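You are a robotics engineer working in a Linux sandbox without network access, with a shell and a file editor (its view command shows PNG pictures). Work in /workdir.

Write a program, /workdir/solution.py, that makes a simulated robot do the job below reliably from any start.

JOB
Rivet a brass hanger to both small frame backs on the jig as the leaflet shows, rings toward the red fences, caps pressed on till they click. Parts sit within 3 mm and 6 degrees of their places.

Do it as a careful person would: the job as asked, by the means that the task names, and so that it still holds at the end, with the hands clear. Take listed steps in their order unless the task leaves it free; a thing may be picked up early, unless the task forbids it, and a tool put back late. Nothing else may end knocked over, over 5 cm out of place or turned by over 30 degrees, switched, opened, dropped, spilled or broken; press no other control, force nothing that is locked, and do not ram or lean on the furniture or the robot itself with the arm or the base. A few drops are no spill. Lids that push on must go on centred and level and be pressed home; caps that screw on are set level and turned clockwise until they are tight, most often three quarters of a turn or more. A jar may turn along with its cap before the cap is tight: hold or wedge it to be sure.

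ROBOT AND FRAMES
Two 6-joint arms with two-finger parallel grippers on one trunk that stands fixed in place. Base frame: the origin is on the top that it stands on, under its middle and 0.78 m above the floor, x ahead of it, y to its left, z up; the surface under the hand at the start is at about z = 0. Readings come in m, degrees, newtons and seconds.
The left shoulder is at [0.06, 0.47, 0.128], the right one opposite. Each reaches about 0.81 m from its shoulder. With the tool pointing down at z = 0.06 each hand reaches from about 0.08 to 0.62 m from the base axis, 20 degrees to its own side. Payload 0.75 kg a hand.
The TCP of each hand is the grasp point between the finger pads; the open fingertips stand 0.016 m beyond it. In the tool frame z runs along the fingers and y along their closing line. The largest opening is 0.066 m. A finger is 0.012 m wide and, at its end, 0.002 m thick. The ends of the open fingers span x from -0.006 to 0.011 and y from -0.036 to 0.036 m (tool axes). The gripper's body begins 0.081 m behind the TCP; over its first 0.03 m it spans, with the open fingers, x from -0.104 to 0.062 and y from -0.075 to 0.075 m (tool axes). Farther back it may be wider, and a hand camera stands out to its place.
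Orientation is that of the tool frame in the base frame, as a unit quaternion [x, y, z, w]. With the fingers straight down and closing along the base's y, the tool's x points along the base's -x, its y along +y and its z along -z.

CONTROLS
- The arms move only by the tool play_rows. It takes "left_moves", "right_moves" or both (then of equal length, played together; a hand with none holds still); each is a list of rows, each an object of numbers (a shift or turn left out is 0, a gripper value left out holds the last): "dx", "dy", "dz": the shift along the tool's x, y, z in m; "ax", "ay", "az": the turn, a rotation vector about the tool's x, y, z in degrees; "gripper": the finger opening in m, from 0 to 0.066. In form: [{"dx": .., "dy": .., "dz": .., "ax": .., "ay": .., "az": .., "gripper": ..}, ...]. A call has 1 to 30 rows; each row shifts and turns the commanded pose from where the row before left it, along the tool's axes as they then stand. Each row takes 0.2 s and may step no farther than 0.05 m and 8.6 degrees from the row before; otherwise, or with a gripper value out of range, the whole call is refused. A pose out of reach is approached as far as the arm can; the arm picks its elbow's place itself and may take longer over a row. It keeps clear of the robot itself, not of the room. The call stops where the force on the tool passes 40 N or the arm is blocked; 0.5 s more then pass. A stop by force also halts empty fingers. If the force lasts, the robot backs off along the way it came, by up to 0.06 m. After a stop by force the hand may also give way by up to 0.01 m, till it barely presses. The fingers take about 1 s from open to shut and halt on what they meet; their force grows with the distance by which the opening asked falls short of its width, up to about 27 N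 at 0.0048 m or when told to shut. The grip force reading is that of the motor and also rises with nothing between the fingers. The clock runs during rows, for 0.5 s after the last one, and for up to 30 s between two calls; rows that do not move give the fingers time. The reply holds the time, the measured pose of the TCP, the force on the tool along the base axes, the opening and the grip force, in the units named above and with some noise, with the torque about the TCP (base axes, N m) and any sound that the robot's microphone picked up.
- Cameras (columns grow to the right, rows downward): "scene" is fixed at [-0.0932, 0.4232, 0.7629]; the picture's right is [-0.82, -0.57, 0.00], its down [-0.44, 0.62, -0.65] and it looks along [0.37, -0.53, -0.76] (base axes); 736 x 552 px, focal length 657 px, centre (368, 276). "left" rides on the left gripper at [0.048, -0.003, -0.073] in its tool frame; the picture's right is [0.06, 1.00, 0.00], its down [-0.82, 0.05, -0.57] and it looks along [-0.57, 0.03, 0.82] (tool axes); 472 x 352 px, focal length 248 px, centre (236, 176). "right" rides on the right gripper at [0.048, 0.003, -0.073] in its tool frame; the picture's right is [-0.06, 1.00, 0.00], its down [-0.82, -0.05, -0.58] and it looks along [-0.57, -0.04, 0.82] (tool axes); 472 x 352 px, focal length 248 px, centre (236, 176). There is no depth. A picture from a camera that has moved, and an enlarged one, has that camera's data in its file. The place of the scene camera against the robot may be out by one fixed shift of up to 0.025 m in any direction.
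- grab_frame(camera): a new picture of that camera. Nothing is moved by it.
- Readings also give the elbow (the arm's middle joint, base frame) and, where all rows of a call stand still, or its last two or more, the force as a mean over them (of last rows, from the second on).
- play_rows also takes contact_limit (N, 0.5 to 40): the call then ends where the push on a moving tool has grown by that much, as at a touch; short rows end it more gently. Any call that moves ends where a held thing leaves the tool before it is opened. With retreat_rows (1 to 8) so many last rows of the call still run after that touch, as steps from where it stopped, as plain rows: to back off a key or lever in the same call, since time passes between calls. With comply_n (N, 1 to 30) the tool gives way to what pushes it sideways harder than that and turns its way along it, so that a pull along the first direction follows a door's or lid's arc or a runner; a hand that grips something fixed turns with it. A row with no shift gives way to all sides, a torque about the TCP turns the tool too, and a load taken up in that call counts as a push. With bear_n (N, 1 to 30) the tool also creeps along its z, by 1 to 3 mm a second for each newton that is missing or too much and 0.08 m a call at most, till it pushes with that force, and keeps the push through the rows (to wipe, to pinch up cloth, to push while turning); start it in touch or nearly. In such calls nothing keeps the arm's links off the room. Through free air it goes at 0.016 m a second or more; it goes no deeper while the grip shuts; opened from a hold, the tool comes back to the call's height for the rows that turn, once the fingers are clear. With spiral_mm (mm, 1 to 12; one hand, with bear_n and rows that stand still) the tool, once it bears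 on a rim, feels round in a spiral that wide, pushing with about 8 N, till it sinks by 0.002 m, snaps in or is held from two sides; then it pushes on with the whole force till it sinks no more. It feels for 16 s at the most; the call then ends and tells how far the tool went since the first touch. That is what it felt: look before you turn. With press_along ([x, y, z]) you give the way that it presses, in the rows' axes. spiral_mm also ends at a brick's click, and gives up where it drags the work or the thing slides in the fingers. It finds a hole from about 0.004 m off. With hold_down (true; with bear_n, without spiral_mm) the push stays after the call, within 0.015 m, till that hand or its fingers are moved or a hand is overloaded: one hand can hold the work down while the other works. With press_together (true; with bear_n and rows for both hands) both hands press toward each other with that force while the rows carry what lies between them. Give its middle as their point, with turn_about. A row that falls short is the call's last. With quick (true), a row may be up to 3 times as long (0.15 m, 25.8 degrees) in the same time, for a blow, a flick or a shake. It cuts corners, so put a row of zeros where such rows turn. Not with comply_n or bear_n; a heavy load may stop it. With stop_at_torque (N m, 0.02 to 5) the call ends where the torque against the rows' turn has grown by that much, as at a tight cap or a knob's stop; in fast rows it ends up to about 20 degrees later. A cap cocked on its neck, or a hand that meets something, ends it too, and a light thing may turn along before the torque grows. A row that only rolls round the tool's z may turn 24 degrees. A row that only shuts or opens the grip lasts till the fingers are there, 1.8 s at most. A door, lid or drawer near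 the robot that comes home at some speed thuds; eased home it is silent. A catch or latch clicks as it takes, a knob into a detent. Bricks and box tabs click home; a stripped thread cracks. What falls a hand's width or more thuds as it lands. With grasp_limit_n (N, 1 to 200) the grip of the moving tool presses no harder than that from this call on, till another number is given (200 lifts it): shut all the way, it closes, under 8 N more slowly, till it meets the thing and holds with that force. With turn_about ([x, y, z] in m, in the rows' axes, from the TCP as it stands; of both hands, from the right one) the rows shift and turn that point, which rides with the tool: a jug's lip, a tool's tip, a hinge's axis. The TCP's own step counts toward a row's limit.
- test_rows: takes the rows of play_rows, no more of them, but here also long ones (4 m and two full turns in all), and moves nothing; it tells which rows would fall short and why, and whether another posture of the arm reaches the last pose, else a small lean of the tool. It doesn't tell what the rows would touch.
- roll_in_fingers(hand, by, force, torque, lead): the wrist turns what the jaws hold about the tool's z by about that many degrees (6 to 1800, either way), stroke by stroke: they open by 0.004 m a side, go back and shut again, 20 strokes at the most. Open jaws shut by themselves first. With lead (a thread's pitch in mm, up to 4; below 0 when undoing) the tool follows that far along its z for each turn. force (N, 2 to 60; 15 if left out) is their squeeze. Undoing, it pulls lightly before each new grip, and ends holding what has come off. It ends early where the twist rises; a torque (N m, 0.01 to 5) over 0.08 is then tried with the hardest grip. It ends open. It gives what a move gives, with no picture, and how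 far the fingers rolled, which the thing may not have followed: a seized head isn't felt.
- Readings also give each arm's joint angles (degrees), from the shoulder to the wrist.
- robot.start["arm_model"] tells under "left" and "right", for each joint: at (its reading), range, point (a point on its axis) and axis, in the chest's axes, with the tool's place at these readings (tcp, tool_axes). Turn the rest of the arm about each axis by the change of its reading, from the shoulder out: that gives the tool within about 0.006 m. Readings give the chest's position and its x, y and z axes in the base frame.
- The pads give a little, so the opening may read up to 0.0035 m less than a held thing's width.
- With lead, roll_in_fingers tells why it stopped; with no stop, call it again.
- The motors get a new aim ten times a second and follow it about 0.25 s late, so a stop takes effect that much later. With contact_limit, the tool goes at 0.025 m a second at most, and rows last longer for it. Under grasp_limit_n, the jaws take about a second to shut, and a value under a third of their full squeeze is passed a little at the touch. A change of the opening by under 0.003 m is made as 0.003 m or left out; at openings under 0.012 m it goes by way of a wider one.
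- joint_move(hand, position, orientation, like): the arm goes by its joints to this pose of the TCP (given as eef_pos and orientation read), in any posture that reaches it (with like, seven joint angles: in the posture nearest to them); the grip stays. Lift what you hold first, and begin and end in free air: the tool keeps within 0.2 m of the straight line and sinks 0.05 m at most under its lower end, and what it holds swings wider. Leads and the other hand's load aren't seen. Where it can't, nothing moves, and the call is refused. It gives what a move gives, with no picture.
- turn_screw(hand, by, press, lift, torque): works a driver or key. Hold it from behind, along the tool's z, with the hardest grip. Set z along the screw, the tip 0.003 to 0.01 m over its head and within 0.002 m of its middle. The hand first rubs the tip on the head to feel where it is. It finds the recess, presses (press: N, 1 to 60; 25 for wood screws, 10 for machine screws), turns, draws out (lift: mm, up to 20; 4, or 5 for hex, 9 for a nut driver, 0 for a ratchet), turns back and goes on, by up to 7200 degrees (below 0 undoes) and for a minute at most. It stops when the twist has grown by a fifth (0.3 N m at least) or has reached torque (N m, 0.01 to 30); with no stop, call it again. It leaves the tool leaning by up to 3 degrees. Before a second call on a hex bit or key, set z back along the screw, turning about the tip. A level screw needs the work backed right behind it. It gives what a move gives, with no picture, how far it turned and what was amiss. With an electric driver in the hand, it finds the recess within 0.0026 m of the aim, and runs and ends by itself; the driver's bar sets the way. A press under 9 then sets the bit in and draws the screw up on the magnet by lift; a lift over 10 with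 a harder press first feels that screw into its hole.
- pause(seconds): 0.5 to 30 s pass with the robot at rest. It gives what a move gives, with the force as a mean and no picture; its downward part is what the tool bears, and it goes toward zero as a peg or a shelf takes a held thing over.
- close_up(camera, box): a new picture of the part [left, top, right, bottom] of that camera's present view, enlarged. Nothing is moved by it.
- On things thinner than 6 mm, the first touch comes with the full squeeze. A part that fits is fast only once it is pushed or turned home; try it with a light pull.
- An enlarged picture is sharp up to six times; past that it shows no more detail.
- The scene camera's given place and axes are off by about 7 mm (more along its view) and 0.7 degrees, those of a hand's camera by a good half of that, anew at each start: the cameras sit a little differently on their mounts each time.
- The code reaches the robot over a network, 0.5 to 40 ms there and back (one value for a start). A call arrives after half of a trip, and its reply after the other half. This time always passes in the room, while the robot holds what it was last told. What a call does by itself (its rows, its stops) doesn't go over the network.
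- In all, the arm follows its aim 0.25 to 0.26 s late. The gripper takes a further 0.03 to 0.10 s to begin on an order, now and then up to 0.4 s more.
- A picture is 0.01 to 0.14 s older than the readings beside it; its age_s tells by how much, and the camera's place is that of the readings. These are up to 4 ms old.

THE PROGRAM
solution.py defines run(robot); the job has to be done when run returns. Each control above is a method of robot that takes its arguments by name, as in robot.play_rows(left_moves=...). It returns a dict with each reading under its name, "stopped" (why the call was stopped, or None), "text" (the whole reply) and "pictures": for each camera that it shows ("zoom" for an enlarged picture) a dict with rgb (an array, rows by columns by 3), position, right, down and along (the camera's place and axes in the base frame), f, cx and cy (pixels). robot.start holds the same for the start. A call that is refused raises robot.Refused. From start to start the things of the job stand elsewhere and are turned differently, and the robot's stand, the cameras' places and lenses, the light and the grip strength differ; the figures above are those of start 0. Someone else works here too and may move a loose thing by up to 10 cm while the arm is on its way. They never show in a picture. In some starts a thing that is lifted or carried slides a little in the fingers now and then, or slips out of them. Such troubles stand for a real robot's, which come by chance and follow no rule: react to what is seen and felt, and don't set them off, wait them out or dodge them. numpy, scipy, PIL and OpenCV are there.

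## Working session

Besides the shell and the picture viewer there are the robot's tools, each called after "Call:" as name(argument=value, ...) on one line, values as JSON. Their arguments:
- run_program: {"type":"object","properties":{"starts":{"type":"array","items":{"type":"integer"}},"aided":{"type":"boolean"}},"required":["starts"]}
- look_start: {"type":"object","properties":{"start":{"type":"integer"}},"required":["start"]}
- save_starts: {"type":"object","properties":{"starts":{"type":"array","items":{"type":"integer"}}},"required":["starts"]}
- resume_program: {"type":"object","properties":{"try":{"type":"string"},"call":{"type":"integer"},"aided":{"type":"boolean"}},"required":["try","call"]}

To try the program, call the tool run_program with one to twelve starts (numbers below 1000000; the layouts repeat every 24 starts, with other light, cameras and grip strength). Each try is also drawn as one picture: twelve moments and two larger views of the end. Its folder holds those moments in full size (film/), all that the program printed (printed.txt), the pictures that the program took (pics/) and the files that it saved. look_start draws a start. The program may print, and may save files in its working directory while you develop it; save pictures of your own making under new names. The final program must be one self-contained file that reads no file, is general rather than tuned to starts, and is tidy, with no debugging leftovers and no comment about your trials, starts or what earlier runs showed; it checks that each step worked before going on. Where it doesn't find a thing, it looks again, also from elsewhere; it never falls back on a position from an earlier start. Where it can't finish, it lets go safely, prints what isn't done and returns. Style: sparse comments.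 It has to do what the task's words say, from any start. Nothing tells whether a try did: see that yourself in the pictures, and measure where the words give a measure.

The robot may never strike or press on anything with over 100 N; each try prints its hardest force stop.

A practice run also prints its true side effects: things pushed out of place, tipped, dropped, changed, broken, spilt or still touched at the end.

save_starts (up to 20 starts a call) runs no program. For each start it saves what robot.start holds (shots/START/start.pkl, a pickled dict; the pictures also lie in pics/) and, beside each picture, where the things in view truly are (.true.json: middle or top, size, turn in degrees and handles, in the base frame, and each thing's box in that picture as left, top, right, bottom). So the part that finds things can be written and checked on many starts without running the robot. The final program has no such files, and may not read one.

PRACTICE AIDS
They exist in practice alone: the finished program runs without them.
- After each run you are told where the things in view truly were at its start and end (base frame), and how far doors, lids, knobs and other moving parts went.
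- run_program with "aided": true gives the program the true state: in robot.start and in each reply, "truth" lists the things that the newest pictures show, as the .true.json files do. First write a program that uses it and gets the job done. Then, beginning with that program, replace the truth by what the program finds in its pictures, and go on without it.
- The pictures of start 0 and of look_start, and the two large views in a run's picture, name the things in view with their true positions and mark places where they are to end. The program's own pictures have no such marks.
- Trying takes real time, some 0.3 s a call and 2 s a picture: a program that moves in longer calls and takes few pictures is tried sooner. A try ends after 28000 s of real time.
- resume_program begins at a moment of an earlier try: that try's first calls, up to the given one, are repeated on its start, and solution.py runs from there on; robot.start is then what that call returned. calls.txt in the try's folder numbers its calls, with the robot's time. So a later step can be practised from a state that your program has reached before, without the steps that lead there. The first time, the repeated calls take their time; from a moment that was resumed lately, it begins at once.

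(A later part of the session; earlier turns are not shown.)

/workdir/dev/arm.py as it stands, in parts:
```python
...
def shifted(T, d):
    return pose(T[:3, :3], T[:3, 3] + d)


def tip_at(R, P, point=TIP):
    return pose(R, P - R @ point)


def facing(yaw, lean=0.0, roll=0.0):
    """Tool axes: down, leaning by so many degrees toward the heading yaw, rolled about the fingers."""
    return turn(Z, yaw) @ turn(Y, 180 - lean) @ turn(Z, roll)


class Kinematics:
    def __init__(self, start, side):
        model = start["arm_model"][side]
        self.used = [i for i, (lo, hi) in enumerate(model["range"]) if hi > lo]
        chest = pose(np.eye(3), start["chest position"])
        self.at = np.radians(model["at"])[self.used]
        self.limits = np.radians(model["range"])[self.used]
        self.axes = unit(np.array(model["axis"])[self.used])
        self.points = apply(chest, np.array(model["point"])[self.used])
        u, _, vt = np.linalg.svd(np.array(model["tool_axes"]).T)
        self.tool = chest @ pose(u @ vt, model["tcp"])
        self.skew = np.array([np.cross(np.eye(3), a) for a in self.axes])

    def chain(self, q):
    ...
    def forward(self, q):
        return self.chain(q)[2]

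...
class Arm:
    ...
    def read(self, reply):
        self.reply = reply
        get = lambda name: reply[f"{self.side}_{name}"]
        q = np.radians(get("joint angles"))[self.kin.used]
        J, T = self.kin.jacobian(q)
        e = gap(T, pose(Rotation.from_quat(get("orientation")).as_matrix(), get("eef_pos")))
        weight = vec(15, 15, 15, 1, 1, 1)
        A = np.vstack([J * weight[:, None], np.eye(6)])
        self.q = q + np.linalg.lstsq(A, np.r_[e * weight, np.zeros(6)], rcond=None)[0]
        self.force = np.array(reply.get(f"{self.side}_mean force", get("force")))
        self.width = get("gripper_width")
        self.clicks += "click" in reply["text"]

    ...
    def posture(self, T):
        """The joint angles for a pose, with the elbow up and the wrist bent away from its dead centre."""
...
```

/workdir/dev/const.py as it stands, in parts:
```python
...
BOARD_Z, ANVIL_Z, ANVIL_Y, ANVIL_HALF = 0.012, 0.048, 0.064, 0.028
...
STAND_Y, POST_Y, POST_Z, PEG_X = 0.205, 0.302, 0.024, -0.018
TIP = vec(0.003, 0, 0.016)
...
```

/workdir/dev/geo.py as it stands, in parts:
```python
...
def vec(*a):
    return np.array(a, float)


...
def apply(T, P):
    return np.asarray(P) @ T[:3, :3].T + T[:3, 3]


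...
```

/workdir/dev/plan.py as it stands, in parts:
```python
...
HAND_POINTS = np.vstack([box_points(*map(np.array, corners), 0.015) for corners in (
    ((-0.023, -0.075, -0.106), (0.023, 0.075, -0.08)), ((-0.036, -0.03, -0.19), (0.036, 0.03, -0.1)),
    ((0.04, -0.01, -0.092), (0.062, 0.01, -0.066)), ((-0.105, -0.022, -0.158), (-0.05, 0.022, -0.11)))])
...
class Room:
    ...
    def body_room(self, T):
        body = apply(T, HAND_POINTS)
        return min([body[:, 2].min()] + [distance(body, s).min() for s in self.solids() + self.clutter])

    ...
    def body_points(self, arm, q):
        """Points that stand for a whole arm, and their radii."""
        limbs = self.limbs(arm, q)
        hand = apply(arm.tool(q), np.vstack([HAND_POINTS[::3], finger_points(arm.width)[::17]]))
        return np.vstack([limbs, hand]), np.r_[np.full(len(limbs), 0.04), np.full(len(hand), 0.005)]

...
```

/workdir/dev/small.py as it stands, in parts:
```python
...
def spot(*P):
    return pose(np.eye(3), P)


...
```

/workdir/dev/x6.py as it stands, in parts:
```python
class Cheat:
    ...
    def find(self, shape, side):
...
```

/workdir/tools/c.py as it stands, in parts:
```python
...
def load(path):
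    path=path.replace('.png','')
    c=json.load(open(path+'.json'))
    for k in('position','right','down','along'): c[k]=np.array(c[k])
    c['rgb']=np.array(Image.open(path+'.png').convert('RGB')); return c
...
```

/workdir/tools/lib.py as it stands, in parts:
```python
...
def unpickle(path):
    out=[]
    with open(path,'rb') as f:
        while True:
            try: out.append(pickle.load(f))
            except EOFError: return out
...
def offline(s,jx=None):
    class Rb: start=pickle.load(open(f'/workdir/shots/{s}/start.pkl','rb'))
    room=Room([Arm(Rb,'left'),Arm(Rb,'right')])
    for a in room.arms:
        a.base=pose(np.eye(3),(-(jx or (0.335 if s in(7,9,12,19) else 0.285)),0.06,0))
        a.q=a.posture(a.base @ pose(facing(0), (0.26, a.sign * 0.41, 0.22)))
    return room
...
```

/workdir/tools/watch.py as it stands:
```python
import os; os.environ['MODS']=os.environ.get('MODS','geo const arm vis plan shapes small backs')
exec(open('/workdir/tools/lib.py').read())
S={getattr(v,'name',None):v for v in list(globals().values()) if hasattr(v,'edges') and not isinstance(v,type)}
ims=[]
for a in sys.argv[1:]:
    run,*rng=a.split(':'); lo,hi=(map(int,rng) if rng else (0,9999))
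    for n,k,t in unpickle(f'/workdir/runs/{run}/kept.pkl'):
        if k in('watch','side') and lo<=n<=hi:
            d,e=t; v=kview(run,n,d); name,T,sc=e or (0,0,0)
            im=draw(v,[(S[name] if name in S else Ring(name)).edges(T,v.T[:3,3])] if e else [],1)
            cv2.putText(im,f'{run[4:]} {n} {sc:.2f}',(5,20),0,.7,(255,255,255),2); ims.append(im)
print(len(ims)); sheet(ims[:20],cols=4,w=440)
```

```bash
cd /workdir; sed -i 's/self.clicks += "click" in reply\["text"\]/self.clicks += any(sound in str(reply.get("heard")) for sound in ("snap", "click"))/' dev/arm.py; for s in 0 7 2; do echo == $s; grep -n "held\|\] down.*stub\|\] tip\|\] in \[\|fit_back\|after.*\[.*\[.*\[" runs/020_start$s/log.txt | cut -d: -f2- | cut -c1-220; done; python3 - <<'E'
exec(open('/workdir/tools/lib.py').read())
R=unpickle('/workdir/runs/020_start0/record.pkl')
print([o for o in R[-3][2]['truth'] if 'back' in o['name']])
E
```

```text
== 0
[175] ----- fit_back 1
[187] tip 0.7 [39.88 63.58 60.5 ]
[192] in [-0.59 -0.11 -0.84] [ 0.53  0.2  -0.03] [ 101.69   18.08  151.05 -104.83   79.91  -98.11] [-70.  32.  26.]
[198] held 0.77 0.92 [ 2.36 -2.07 -1.35] [ 1.01  8.39 -0.23] hole [-0.03  0.01 -0.01] [40.24 61.57 71.94]
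[201] held 0.77 0.9 [-0.05  0.03  0.  ] [ 0.24  8.55 -0.04] hole [ 0.03 -0.03 -0.01] [39.99 63.74 70.66]
[207] down [ 0.09  0.11 -1.69] stub 0.88 [ 0.46 -0.07  0.  ] hole 0.84 [ 0.35  0.12 -1.69] tips [-71.89  96.2   72.77]
[212] after 0.51 [39.89 63.38 60.51] 0.74 [-0.97 62.87 48.91] [ 0.01 -0.09  0.7 ]
[214] ----- fit_back -1
[262] tip 0.49 [ 40.26 -63.95  60.5 ]
[274] in [-0.82  0.29  0.84] [ 0.33  0.29 -0.02] [113.63  16.15 160.66 -83.08  81.1   87.21] [-70. -16.  26.]
[280] held 0.65 0.87 [-1.09  1.9  -2.83] [2.41 7.75 0.13] hole [ 1.83  1.75 -0.  ] [ 41.49 -62.89  69.43]
[283] held 0.68 0.86 [-2.74 -0.54  0.77] [0.61 5.95 0.22] hole [ 2.33  1.52 -0.01] [ 40.18 -61.61  75.77]
[290] down [-0.43  1.31 -0.5 ] stub 0.27 [ 2.21 -0.95  0.  ] hole 0.9 [ 1.12 -2.94 -0.5 ] tips [-70.39 -81.3   74.95]
[293] held 0.66 0.8 [-2.98 -0.78  0.12] [ 0.98  6.23 -0.22] hole [ 3.04  1.37 -0.01] [ 39.77 -62.55  72.89]
[297] down [-0.45  1.46  0.3 ] stub 0.24 [ 2.31 -1.72 -0.  ] hole 0.91 [ 0.73 -2.78  0.3 ] tips [-70.52 -81.48  75.34]
[300] held 0.65 0.83 [-3.37 -1.16  0.43] [ 0.87  6.9  -1.45] hole [ 2.94  1.86 -0.01] [ 39.51 -62.62  72.36]
[309] down [-0.04  0.81 -1.61] stub 0.25 [ 2.33 -0.36  0.  ] hole 0.86 [ 1.33 -2.91 -1.61] tips [-69.58 -83.7   71.78]
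[312] held 0.65 0.04 [ 5.7  -2.02 -2.  ] [-0.11  6.6  -1.19] hole [-3.5   2.21  0.  ] [ 42.5  -64.16  66.67]
  File "solution.py", line 1345, in fit_back
    H = see_held_back(arm, watcher, H, 0.005)
  File "solution.py", line 1272, in see_held_back
== 7
[121] ----- fit_back 1
[133] tip 0.5 [40.07 64.62 60.49]
[138] in [-2.02 -0.83  0.25] [-0.25 -0.1   0.01] [  85.37   18.04  152.62 -115.94   79.6   -97.46] [-70.  32.  26.]
[144] held 0.83 0.92 [ 0.7  -1.94 -2.15] [-1.02  8.09  0.04] hole [ 0.22 -1.14  0.  ] [43.03 64.2  74.95]
[147] held 0.85 0.93 [0.11 1.25 0.  ] [-0.11  7.03  0.1 ] hole [ 0.26 -1.04  0.  ] [40.48 64.68 71.62]
[154] down [-0.4  -0.8  -0.66] stub 0.87 [-0.87 -2.72  0.  ] hole 0.83 [ 0.03 -0.24 -0.65] tips [-72.91  95.81  74.64]
[157] held 0.84 0.94 [-0.32  0.4   0.59] [0.43 6.59 0.83] hole [ 0.21 -1.    0.  ] [39.83 65.   68.89]
[161] down [ 0.25 -0.7   0.24] stub 0.63 [-0.84 -2.   -0.  ] hole 0.83 [ 0.51 -0.04  0.24] tips [-72.    96.54  76.05]
[164] held 0.85 0.92 [-0.03  1.5   0.32] [-0.08  7.42  0.16] hole [ 0.16 -1.16  0.  ] [39.49 62.94 73.3 ]
[173] down [-0.33 -0.66 -1.68] stub 0.9 [-0.68 -1.54  0.  ] hole 0.88 [-0.12 -0.99 -1.67] tips [-72.81  96.02  73.46]
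[178] after 0.59 [39.46 62.04 60.5 ] 0.8 [-0.64 63.21 48.02] [-1.45  0.38  0.6 ]
[180] ----- fit_back -1
[226] tip 0.47 [ 40.73 -63.9   60.5 ]
  File "solution.py", line 1345, in fit_back
== 2
[126] ----- fit_back 1
[138] tip 0.7 [41.31 65.29 60.5 ]
[143] in [ 0.39  0.6  -0.62] [-0.06  0.27  0.1 ] [ 100.92   17.73  151.59 -102.38   79.96 -100.05] [-70.  32.  26.]
[149] held 0.79 0.91 [ 2.82 -1.39  0.43] [ 0.91  8.53 -0.25] hole [ 0.13  0.03 -0.01] [41.18 65.21 73.54]
[152] held 0.79 0.84 [-0.22 -0.17  0.38] [-0.08  8.45  0.13] hole [ 0.15 -0.07 -0.01] [42.17 65.04 70.92]
[161] down [ 0.07 -0.15 -0.1 ] stub 0.87 [1.09 0.14 0.  ] hole 0.77 [ 0.52  0.07 -0.1 ] tips [-70.71  97.45  73.3 ]
[166] after 0.47 [42.03 65.46 60.51] 0.75 [ 0.53 64.55 51.71] [-0.98 -0.41  0.55]
[168] ----- fit_back -1
[212] tip 0.46 [ 39.39 -63.47  60.5 ]
[217] in [-0.99  0.57  0.87] [0.48 0.07 0.28] [ 103.75   20.81  144.03  -71.77   90.49 -103.3 ] [-70.  -0.  26.]
[223] held 0.77 0.92 [ 2.71  0.35 -1.46] [ 0.72  7.46 -0.21] hole [0.13 1.03 0.  ] [ 42.76 -65.78  73.7 ]
[226] held 0.79 0.92 [ 0.11 -0.73  0.12] [0.16 7.51 0.14] hole [ 0.12  0.95 -0.  ] [ 40.56 -63.3   72.41]
[233] down [-0.78  0.21 -2.02] stub 0.84 [-0.57 -0.09  0.  ] hole 0.71 [-0.38 -0.21 -2.02] tips [-74.11 -62.81  73.68]
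[238] after 0.54 [ 40.11 -62.67  60.51] 0.81 [ -0.73 -63.01  49.11] [ 1.08 -0.01 -0.53]
[{'name': 'small frame back', 'centre': [0.284, 0.004, 0.05], 'size': [0.1, 0.18, 0.003], 'yaw': -89.0, 'tilt': 0, 'foot_top_z': [0.048, 0.051]}, {'name': 'small frame back', 'centre': [0.288, -0.129, 0.072], 'size': [0.1, 0.18, 0.003], 'yaw': -91.0, 'tilt': 8, 'foot_top_z': [0.057, 0.088]}]
```

```bash
cd /workdir; python3 tools/watch.py 020_start0:262:312 020_start7:133:160
```

```text
27
```

View /tmp/a.png

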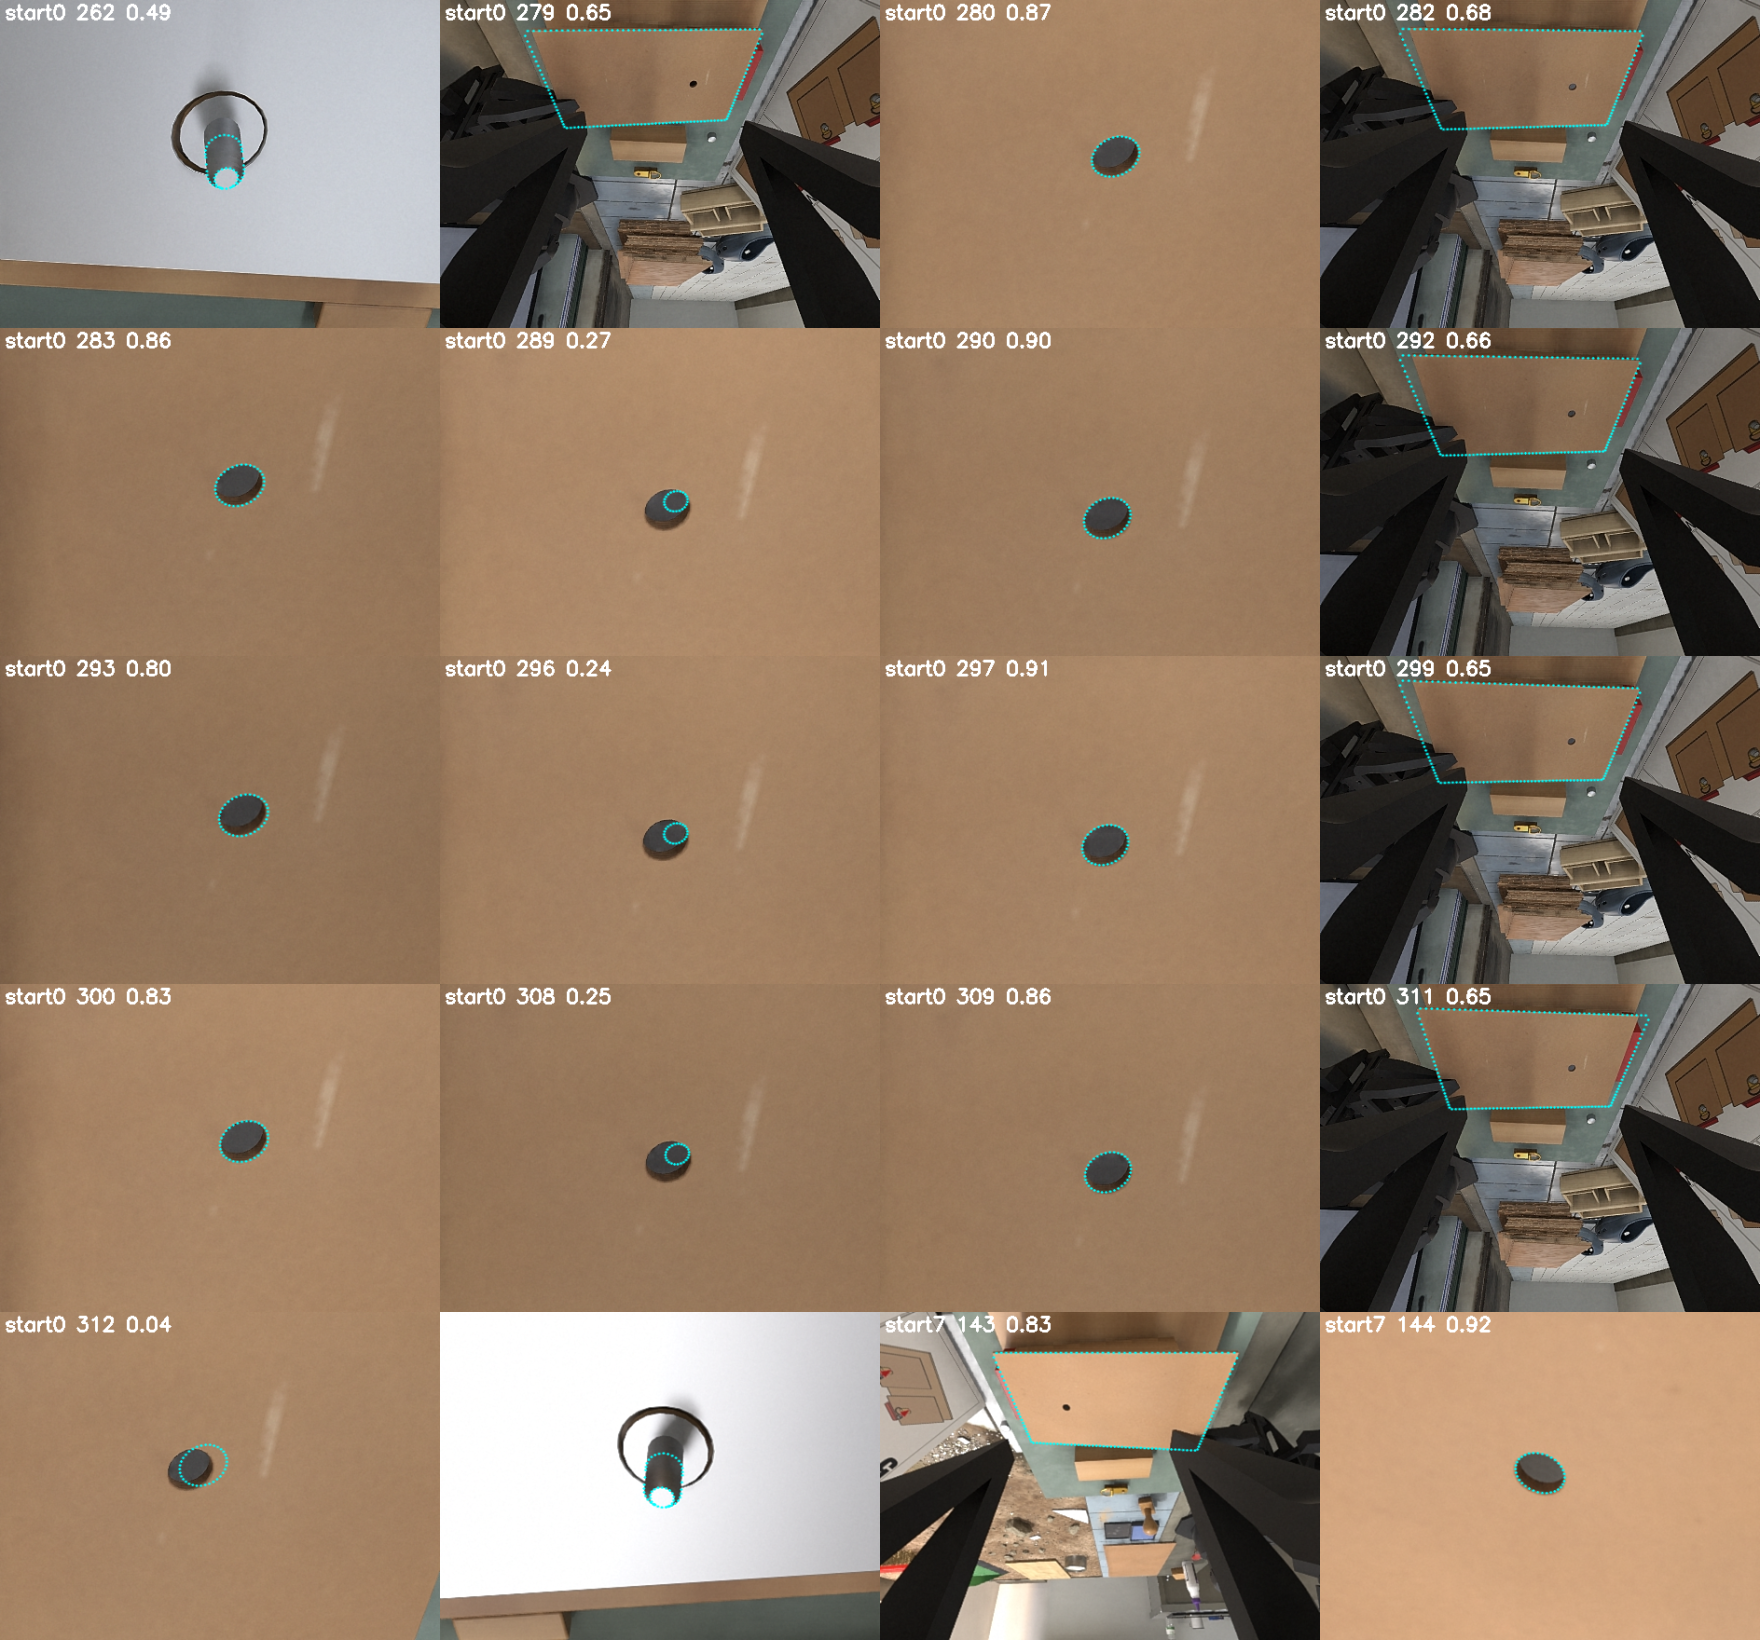

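```bash
cd /workdir; tail -25 runs/020_start7/log.txt | cut -c1-200; python3 - <<'E'
import os; os.environ['MODS']='geo const arm vis plan shapes small backs'
exec(open('/workdir/tools/lib.py').read())
R=unpickle('/workdir/runs/020_start7/record.pkl')
for i in range(len(R)-5,len(R)):
    n,k,r=R[i]; print(i,n,{a:(b if not isinstance(b,list) else len(b)) for a,b in k.items()},r.get('right_joint angles'),r.get('right_eef_pos')); print('   ',r['text'][max(0,r['text'].find('chest axes')):][:500].replace('\n',' | '))
print([ (o['name'],o['centre'],o['yaw'],o['tilt']) for o in R[226][2]['truth']+R[178][2]['truth'] if 'rivet' in o['name'] or 'back' in o['name']])
print(R[0]['arm_model']['right'])
E
```

```text
[198] back 0.74 [0.02 0.53] [  10.86 -213.65   48.01] -129.0
[203] turned 64 [ 4.38 -0.95  6.44] [5.64 3.74 5.77]
[210] back 0.78 [0.01 0.9 ] [  -1.33 -210.94   48.01] -60.5
[215] turned 59 [ 2.65 -0.04  5.95] [-3.33 -2.46  9.85]
[221] back 0.86 [0.79 0.01] [   1.42 -205.34   47.98] 0.3
[225] resync left [-0.   -4.37  6.87  0.19 -3.83 -0.37]
[226] tip 0.47 [ 40.73 -63.9   60.5 ]
[230] resync right [-0.05  0.25  0.52 -0.1  -0.61  6.18]
[231] Traceback (most recent call last):
  File "solution.py", line 1436, in run
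    step(room, finder, side)
    ~~~~^^^^^^^^^^^^^^^^^^^^
  File "solution.py", line 1345, in fit_back
    lay_back(room, arm, watcher, take_back(room, arm, T, side * ANVIL_Y), tip[:3, 3])
                                 ~~~~~~~~~^^^^^^^^^^^^^^^^^^^^^^^^^^^^^^
  File "solution.py", line 1243, in take_back
    arm.move(G, 0.01)
    ~~~~~~~~^^^^^^^^^
  File "solution.py", line 376, in move
    self.follow(self.line(T, step), grip, free)
    ~~~~~~~~~~~^^^^^^^^^^^^^^^^^^^^^^^^^^^^^^^^
  File "solution.py", line 344, in follow
    raise Trouble(f"the {self.side} arm was stopped: {stop}")
<run_path>.Trouble: the right arm was stopped: out of reach

227 test_rows {'right_moves': 18} None None
    every row is in reach
228 play_rows {'right_moves': 30} [70.2, -3.9, 0.0, 138.1, -49.3, 88.4, -64.6] [0.259, -0.3637, 0.1249]
    chest axes: [[1.0, 0.0, 0.0], [0.0, 1.0, 0.0], [0.0, 0.0, 1.0]]
229 play_rows {'right_moves': 23} [103.9, 10.9, 0.0, 150.7, -78.8, 87.3, -112.3] [0.2077, -0.2523, 0.1058]
    chest axes: [[1.0, 0.0, 0.0], [0.0, 1.0, 0.0], [0.0, 0.0, 1.0]]
230 play_rows {'right_moves': 8} [104.7, 18.6, 0.0, 149.8, -78.6, 86.2, -110.2] [0.2041, -0.2496, 0.0785]
    chest axes: [[1.0, 0.0, 0.0], [0.0, 1.0, 0.0], [0.0, 0.0, 1.0]]
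231 play_rows {'right_moves': 10} [104.7, 18.6, 0.0, 149.8, -78.6, 86.1, -110.3] [0.204, -0.2495, 0.0782]
    chest axes: [[1.0, 0.0, 0.0], [0.0, 1.0, 0.0], [0.0, 0.0, 1.0]]
[('press rivet', [0.375, 0.005, 0.053], 88.0, 0), ('small frame back', [0.334, 0.005, 0.05], -89.0, 0), ('press rivet', [0.376, -0.124, 0.053], -35.0, 0), ('small frame back', [0.336, -0.265, 0.05], -90.0, 0), ('rivet cap', [0.484, 0.087, 0.005], -95.0, 0), ('rivet cap', [0.405, -0.208, 0.017], 82.0, 0), ('riveting jig', [0.335, -0.06, 0.035], -90.0, 0), ('riveting board', [0.335, -0.06, 0.024], -90.0, 0), ('riveting leaflet', [0.59, -0.16, 0.133], -90.0, 0), ('split rivet', [0.45, -0.492, 0.015], 66.0, 84), ('split rivet', [0.453, -0.5, 0.012], -124.0, 160), ('split rivet', [0.468, -0.485, 0.012], -136.0, 131), ('split rivet', [0.472, -0.497, 0.014], 159.0, 122), ('split rivet', [0.464, -0.516, 0.014], -159.0, 125), ('press rivet', [0.375, 0.005, 0.053], 88.0, 0), ('small frame back', [0.334, 0.005, 0.05], -89.0, 0), ('press rivet', [0.376, -0.124, 0.053], -35.0, 0), ('small frame back', [0.335, -0.265, 0.05], 90.0, 0), ('rivet cap', [0.484, 0.087, 0.005], -95.0, 0), ('rivet cap', [0.405, -0.208, 0.017], 82.0, 0), ('riveting jig', [0.335, -0.06, 0.035], -90.0, 0), ('riveting board', [0.335, -0.06, 0.024], -90.0, 0), ('riveting leaflet', [0.59, -0.16, 0.133], -90.0, 0)]
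{'at': [51.93, 16.28, 0.0, 67.69, 0.02, 96.99, 51.66], 'range': [[-175.0, 175.0], [-104.0, 70.0], [0.0, 0.0], [2.0, 178.0], [-175.0, 175.0], [-105.0, 126.0], [-175.0, 175.0]], 'point': [[0.06, -0.47, -0.048], [0.06, -0.47, 0.0], [0.06, -0.47, 0.0], [0.1471, -0.3588, 0.2713], [0.2697, -0.2022, 0.2923], [0.3311, -0.1239, 0.3029], [0.33, -0.1253, 0.1981]], 'axis': [[0.0, 0.0, 1.0], [-0.7873, 0.6166, 0.0], [0.0, 0.0, 0.0], [-0.7873, 0.6166, 0.0], [0.6132, 0.7829, 0.1051], [-0.7873, 0.6166, 0.0004], [-0.0106, -0.0128, -0.9999]], 'slides': [False, False, False, False, False, False, False], 'tcp': [0.329, -0.1265, 0.1031], 'tool_axes': [[-0.9999, -0.0039, 0.0098], [-0.004, 0.9999, -0.0128], [-0.0098, -0.0128, -0.9999]]}
```

```bash
cd /workdir; python3 - <<'E'
import os; os.environ['MODS']='geo const arm vis plan shapes small backs'
exec(open('/workdir/tools/lib.py').read())
R=unpickle('/workdir/runs/020_start7/record.pkl')
for i in (229,230,231):
    n,k,r=R[i]; print(i,[l for l in r['text'].split('\n') if not l.startswith(('left','chest'))])
    print(np.array([list(x.values())[:6] for x in k['right_moves']])[-8:]*[1e3,1e3,1e3,1,1,1])
E
```

```text
229 ['clock: 413.4', 'right_eef_pos: [0.2077, -0.2523, 0.1058]', 'right_orientation: [0.487, 0.562, 0.472, 0.473]', 'right_force: [0.1, 2.6, 0.3]', 'right_mean force: [-0.63, 1.65, 0.95]', 'right_moment: [0.01, -0.12, -0.05]', 'right_gripper_width: 0.0655', 'right_grip_force: 0.0', 'right_joint angles: [103.9, 10.9, 0.0, 150.7, -78.8, 87.3, -112.3]', 'right_elbow: [0.0319, -0.3579, 0.4109]', "right joints allow a turn about the tool's z of: [280.0, -60.0]"]
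[[ 5.48 -2.69 -5.23 -0.59  3.01 -4.13]
 [ 4.58 -1.84 -4.14 -0.56  2.36 -3.24]
 [ 3.45 -1.16 -3.   -0.45  1.69 -2.33]
 [ 2.14 -0.62 -1.81 -0.29  1.02 -1.4 ]
 [ 0.73 -0.19 -0.6  -0.1   0.34 -0.47]
 [ 0.    0.    0.    0.    0.    0.  ]
 [ 0.    0.    0.    0.    0.    0.  ]
 [ 0.    0.    0.    0.    0.    0.  ]]
230 ['clock: 415.5', 'right_eef_pos: [0.2041, -0.2496, 0.0785]', 'right_orientation: [0.464, 0.581, 0.454, 0.491]', 'right_force: [-3.7, 2.1, 13.4]', 'right_mean force: [-2.69, 2.27, 13.82]', 'right_moment: [-1.37, 1.4, -0.97]', 'right_gripper_width: 0.0655', 'right_grip_force: 0.1', 'right_joint angles: [104.7, 18.6, 0.0, 149.8, -78.6, 86.2, -110.2]', 'right_elbow: [0.021, -0.3229, 0.3931]', "right joints allow a turn about the tool's z of: [280.0, -70.0]"]
[[  4.54  -9.34  -0.71   0.36  -0.03   1.3 ]
 [  0.75 -10.18   0.19   0.14   0.08   0.29]
 [  0.47  -6.1    0.12   0.08   0.05   0.18]
 [  0.15  -3.06   0.08   0.04   0.02   0.09]
 [  0.04  -1.02   0.03   0.01   0.01   0.03]
 [  0.     0.     0.     0.     0.     0.  ]
 [  0.     0.     0.     0.     0.     0.  ]
 [  0.     0.     0.     0.     0.     0.  ]]
231 ['clock: 416.2', 'right_eef_pos: [0.204, -0.2495, 0.0782]', 'right_orientation: [0.463, 0.582, 0.454, 0.491]', 'right_force: [-5.6, 3.2, 13.3]', 'right_moment: [-1.5, 1.47, -1.12]', 'right_gripper_width: 0.0655', 'right_grip_force: 0.1', 'right_joint angles: [104.7, 18.6, 0.0, 149.8, -78.6, 86.1, -110.3]', 'right_elbow: [0.021, -0.3229, 0.3931]', "right hand out of reach, approached as far as the arm can: row 1 (row 1: the arm would meet the robot's body; short by 0.009 m and 1.0 degrees)", "right joints allow a turn about the tool's z of: [280.0, -70.0]"]
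[[-0.96  0.24  8.03  0.08  0.02  1.06]
 [-0.96  0.27  8.03  0.08  0.02  1.06]
 [-1.45 -4.58  5.37  0.05 -0.14 -0.69]
 [-0.31  0.04  2.39  0.04  0.01  0.32]
 [-0.11  0.01  0.8   0.01  0.    0.11]
 [ 0.    0.    0.    0.    0.    0.  ]
 [ 0.    0.    0.    0.    0.    0.  ]
 [ 0.    0.    0.    0.    0.    0.  ]]
```

```bash
cd /workdir; cat > /tmp/t21.py <<'E'
import os; os.environ['MODS']='geo const arm vis plan shapes small backs'
exec(open('/workdir/tools/lib.py').read())
for s in (0,7):
  room=offline(s)
  for arm in room.arms:
    T=spot(-0.003,arm.sign*STAND_Y,ANVIL_Z); y=arm.sign*ANVIL_Y
    rows=[]
    for across, yaw, roll in itertools.product((-0.032, -0.016, 0, 0.016, 0.032), range(-35, 36, 5), (-90, 90)):
        G = tip_at(facing(yaw, 83, roll), vec(-0.07, across, 0.026))
        lever = abs(np.cross(apply(G, TIP), G[:3, 2])[2])
        if lever>0.04: continue
        out=[]
        for place, back in itertools.product((spot(0, y, ANVIL_Z), T), (0.04, 0)):
            at = place @ shifted(G, -back * G[:3, 2]); q=arm.posture(at)
            if q is None: break
            P, radii = room.body_points(arm, q)
            limbs, hand = P[radii > 0.01], apply(at,HAND_POINTS)
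            trunk = (np.linalg.norm(P[:, :2] - arm.base[:2, 3], axis=1) - radii - np.where(P[:, 2] < 0.08, 0.06, 0.03)).min()
            foot = np.linalg.norm(hand[:, :2] - limbs[0, :2], axis=1).min()
            own = (np.linalg.norm(hand[:, None] - limbs[:10], axis=2) - 0.035).min()
            out.append((trunk,foot,own,room.body_room(at),-np.degrees(q[2])/1e3))
        else:
            o=np.min(out,0)*1e3
            rows.append((min(o[0],o[1]-115,o[2]),across,yaw,roll,round(lever*1e3),o.round()))
    print(s,arm.side)
    for r in sorted(rows,key=lambda r:-r[0])[:7]: print('  ',r[1:])
E
python3 /tmp/t21.py
```

```text
0 left
   (0, -30, -90, 35, array([  13.,  125.,   86.,    7., -151.]))
   (0.016, -25, -90, 15, array([  11.,  120.,   79.,   11., -150.]))
   (0, -35, -90, 40, array([  29.,  119.,   83.,    1., -155.]))
   (0.032, -20, -90, 6, array([  10.,  119.,   76.,   11., -148.]))
   (0, -25, -90, 29, array([  -3.,  136.,   92.,   11., -147.]))
   (0.016, -20, -90, 9, array([  -5.,  135.,   88.,   11., -145.]))
   (0.016, -30, -90, 21, array([  27.,  110.,   72.,    7., -154.]))
0 right
   (0.016, 20, -90, 39, array([   2.,  120.,   75.,   11., -160.]))
   (0.032, 5, 90, 38, array([  14.,  115.,   71.,   11., -148.]))
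   (0.016, 0, 90, 16, array([  10.,  113.,   70.,   11., -147.]))
   (0, 15, -90, 18, array([   3.,  112.,   77.,   11., -160.]))
   (0, -5, 90, 6, array([   7.,  110.,   68.,   11., -146.]))
   (0.032, 0, 90, 32, array([  -6.,  129.,   83.,   11., -144.]))
   (-0.016, 10, -90, 4, array([   4.,  107.,   75.,   11., -159.]))
7 left
   (0, -35, -90, 40, array([  57.,  143.,  104.,    1., -157.]))
   (0, -30, -90, 35, array([  38.,  142.,  104.,    7., -153.]))
   (0, -25, -90, 29, array([  19.,  146.,  104.,   11., -149.]))
   (0.016, -25, -90, 15, array([  33.,  131.,   92.,   11., -152.]))
   (0.016, -35, -90, 27, array([  71.,  131.,   91.,    1., -160.]))
   (0.016, -20, -90, 9, array([  14.,  139.,   96.,   11., -148.]))
   (0.016, -30, -90, 21, array([  52.,  128.,   92.,    7., -156.]))
7 right
   (-0.032, -5, -90, 38, array([  13.,  137.,  102.,   11., -153.]))
   (-0.032, 0, -90, 32, array([  13.,  126.,   89.,   11., -157.]))
   (-0.016, -15, 90, 33, array([  10.,  127.,   82.,   11., -144.]))
   (0, -10, 90, 12, array([   9.,  129.,   82.,   11., -144.]))
   (-0.016, 5, -90, 10, array([   8.,  132.,   88.,   11., -157.]))
   (0.032, 0, 90, 32, array([   8.,  129.,   81.,   11., -145.]))
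   (0.016, -5, 90, 10, array([   8.,  130.,   83.,   11., -145.]))
```

```bash
cd /workdir; grep "right offsets" runs/020_start7/log.txt; cat > /tmp/t22.py <<'E'
import os; os.environ['MODS']='geo const arm vis plan shapes small backs'
exec(open('/workdir/tools/lib.py').read())
room=offline(7); arm=room.arms[1]
q=np.radians([104.7, 18.6, 149.8, -78.6, 86.2, -110.2])
T=arm.kin.forward(q); P=apply(T,HAND_POINTS); d=np.hypot(P[:,0]-0.06,P[:,1]+0.47)
for i in np.argsort(d)[:8]: print(d[i].round(3),P[i].round(3)*1e3,HAND_POINTS[i]*1e3)
print(arm.kin.chain(q)[1]*1e3)
E
python3 /tmp/t22.py; ls runs/020_start7 runs/020_start7/film
```

```text
[33] right offsets [ 0.19 -0.25  0.3   3.07  0.07  3.35] mount [ 4.3  -3.82  3.27] [-0.35 -0.1  -0.04] base [324.95 -52.07  -1.36] [-0.    0.   -1.09] band [0.11 0.64 0.23 0.11 0.09 0.11]
0.102 [  55. -368.   89.] [-105.  -22. -158.]
0.103 [  67. -367.   88.] [-105.  -22. -146.]
0.104 [  56. -366.  104.] [-105.     -7.33 -158.  ]
0.105 [  79. -367.   87.] [-105.  -22. -134.]
0.105 [  68. -365.  103.] [-105.     -7.33 -146.  ]
0.106 [  57. -364.  118.] [-105.      7.33 -158.  ]
0.108 [  80. -364.  101.] [-105.     -7.33 -134.  ]
0.108 [  69. -363.  117.] [-105.      7.33 -146.  ]
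[[  60.   -470.3    80.1 ]
 [  60.   -470.3   128.1 ]
 [  21.4  -323.16  393.46]
 [  11.16 -284.28  197.55]
 [   5.97 -264.76   99.55]
 [ 109.92 -256.95   88.62]]
runs/020_start7:
calls.txt
film
film.png
kept.pkl
log.txt
pics
printed.txt
record.pkl
solution.py

runs/020_start7/film:
00_0s.png
01_27s.png
02_50s.png
03_77s.png
04_94s.png
05_124s.png
06_153s.png
07_191s.png
08_228s.png
09_290s.png
10_348s.png
11_416s.png
```

```bash
cd /workdir; python3 - <<'E'
import json,glob,collections,numpy as np
c=collections.defaultdict(list)
for s in range(24):
    seen={}
    for f in glob.glob(f'shots/{s}/pics/*.true.json'):
        d=json.load(open(f)); d=d if isinstance(d,list) else d.get('things',d)
        for o in d: seen[o['name'],tuple(o['centre'])]=o
    jig=[o for o in seen.values() if o['name']=='riveting jig'][0]['centre']
    for o in seen.values(): c[o['name']].append((s,np.array(o['centre'])-[jig[0],jig[1],0],o['size']))
for n,l in c.items():
    P=np.array([x[1] for x in l]); print(n,len(l),(P.min(0)*1e3).round(),(P.max(0)*1e3).round(),l[0][2])
for n in ('press rivet','rivet cap'):
    print(n,[(s,*(P*1e3).round().astype(int).tolist()) for s,P,_ in c[n]])
E
ls runs; cat /tmp/t6.py
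```

```text
press rivet 46 [-168. -402.    5.] [ 58. 378.  19.] [0.014, 0.014, 0.014]
small frame back 48 [   0. -205.   50.] [  0. 205.  50.] [0.1, 0.18, 0.003]
brass hanger 47 [  -2. -302.   27.] [ -1. 302.  27.] [0.03, 0.051, 0.006]
rivet cap 43 [  62. -307.   -2.] [169. 368.  17.] [0.014, 0.014, 0.01]
riveting jig 24 [ 0.  0. 35.] [ 0.  0. 35.] [0.24, 0.21, 0.046]
riveting board 24 [ 0.  0. 24.] [ 0.  0. 24.] [0.68, 0.28, 0.048]
riveting leaflet 24 [ 255. -100.  133.] [ 255. -100.  133.] [0.42, 0.193, 0.265]
mortar crumb 24 [116. 262.  -5.] [152. 375.  -4.] [0.016, 0.017, 0.006]
rubber stamp 23 [-75. 400.  39.] [-75. 400.  39.] [0.062, 0.032, 0.078]
tile shard 44 [106. 177.  -4.] [227. 463.  -4.] [0.083, 0.081, 0.005]
mortar lump 25 [112. 469.  -2.] [253. 534.  11.] [0.028, 0.024, 0.011]
ink pad 11 [-45. 550.   8.] [-45. 550.   8.] [0.11, 0.144, 0.016]
split rivet 1 [ 133. -425.   12.] [ 133. -425.   12.] [0.008, 0.008, 0.01]
press rivet [(0, -168, 237, 5), (0, -101, -368, 5), (1, 54, 373, 7), (1, -123, -255, 19), (2, 24, 143, 19), (2, -112, -172, 19), (3, -109, 278, 19), (3, -77, -358, 7), (4, -136, 305, 19), (4, -12, -401, 7), (5, -85, 265, 19), (5, -150, -103, 7), (6, -2, 360, 5), (7, -138, 81, 19), (7, -134, -39, 19), (8, -136, 264, 19), (8, -134, -8, 19), (9, 37, 366, 5), (9, -52, -372, 7), (10, 58, 300, 19), (10, -139, -31, 19), (11, -131, 377, 5), (11, -99, -209, 19), (12, -134, 354, 7), (12, -91, -351, 7), (13, -24, 378, 7), (13, -72, -334, 19), (14, -60, 276, 19), (14, -118, -184, 19), (15, -115, 279, 19), (15, -29, -141, 19), (16, -105, 148, 19), (16, -95, -390, 7), (17, -167, 120, 5), (17, -112, -271, 19), (18, -120, 261, 19), (19, -118, 287, 19), (19, -16, -377, 7), (20, -126, 296, 19), (20, 34, -357, 7), (21, 51, 265, 19), (21, -65, -326, 19), (22, 52,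 312, 19), (22, 20, -402, 7), (23, -134, 218, 19), (23, -161, -153, 5)]
rivet cap [(0, 70, 145, 17), (0, 99, -199, 17), (1, 157, 285, -2), (2, 115, 156, 17), (3, 169, 184, 0), (3, 118, -213, 17), (4, 131, 31, 17), (4, 127, -193, 17), (5, 110, 207, 17), (5, 110, -245, 17), (6, 105, 203, 17), (6, 116, -239, 17), (7, 149, 147, 5), (7, 70, -148, 17), (8, 149, 211, 5), (9, 121, 258, 17), (9, 132, -222, 17), (10, 97, 266, 17), (11, 155, 323, -2), (11, 66, -144, 17), (12, 136, 158, 17), (12, 135, -64, 17), (13, 139, 164, 17), (13, 127, -258, 17), (14, 125, 150, 17), (14, 62, -147, 17), (15, 65, 287, 17), (15, 131, -307, 17), (16, 98, 247, 17), (16, 124, -190, 17), (17, 72, 143, 17), (18, 107, 148, 17), (18, 128, -145, 17), (19, 131, 255, 17), (19, 129, -114, 17), (20, 71, 368, 0), (20, 128, 18, 17), (21, 130, 235, 17), (21, 117, -162, 17), (22, 101, 274, 17), (22, 107, -301, 17), (23, 139, 230, 17), (23, 124, -238, 17)]
002_start1
004_start1
005_start1
006_start1
006_start7
007_start2
008_start7
009_start0
010_start0
011_start0
012_start0
013_start0
014_start11
014_start17
014_start20
014_start3
015_start15
015_start2
015_start21
015_start3
016_start0
016_start11
016_start2
016_start21
016_start23
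016_start9
017_start0
017_start2
017_start7
018_start0
018_start11
018_start2
018_start7
019_start0
019_start11
019_start2
019_start7
020_start0
020_start2
020_start7
import os; os.environ['MODS']='geo const arm vis plan shapes'
exec(open('/workdir/tools/lib.py').read())
import time
ims=[];out=[]
for s in (3,11,17,20):
  run=f'014_start{s}'
  for n,(d,(o,P)) in kept(run,sys.argv[1]):
    if 'hanger' in o['name']: continue
    v=kview(run,n,d); shape=CAP if 'cap' in o['name'] else RIVET
    t=time.time()
    A=[vec(P[0]+0.004,P[1]-0.003,z) for z in ([0.012] if P[2]>0.012 else [0,-0.007])]
    other=RIVET if shape is CAP else CAP
    (sc,T),(so,To)=[recognise(v,sh,[shifted(r,a) for a in A for r in sh.rests()],0.012) for sh in (shape,other)]
    print(s,n,shape.name,o['tilt'],round(float(sc),2),'other',round(float(so),2),(apply(T,shape.middle)-P)*1e3,T[:3,2],round(time.time()-t,2), 'BAD' if abs(T[2,2]-np.cos(np.radians(o['tilt'])))>.2 or so>sc else '')
    u=np.clip(v.project(P).astype(int)*2,200,1000); im=draw(v,[shape.edges(T,v.T[:3,3])],2); ims.append(im[u[1]-200:u[1]+200,u[0]-200:u[0]+200])
sheet(ims,cols=8,w=230)
```

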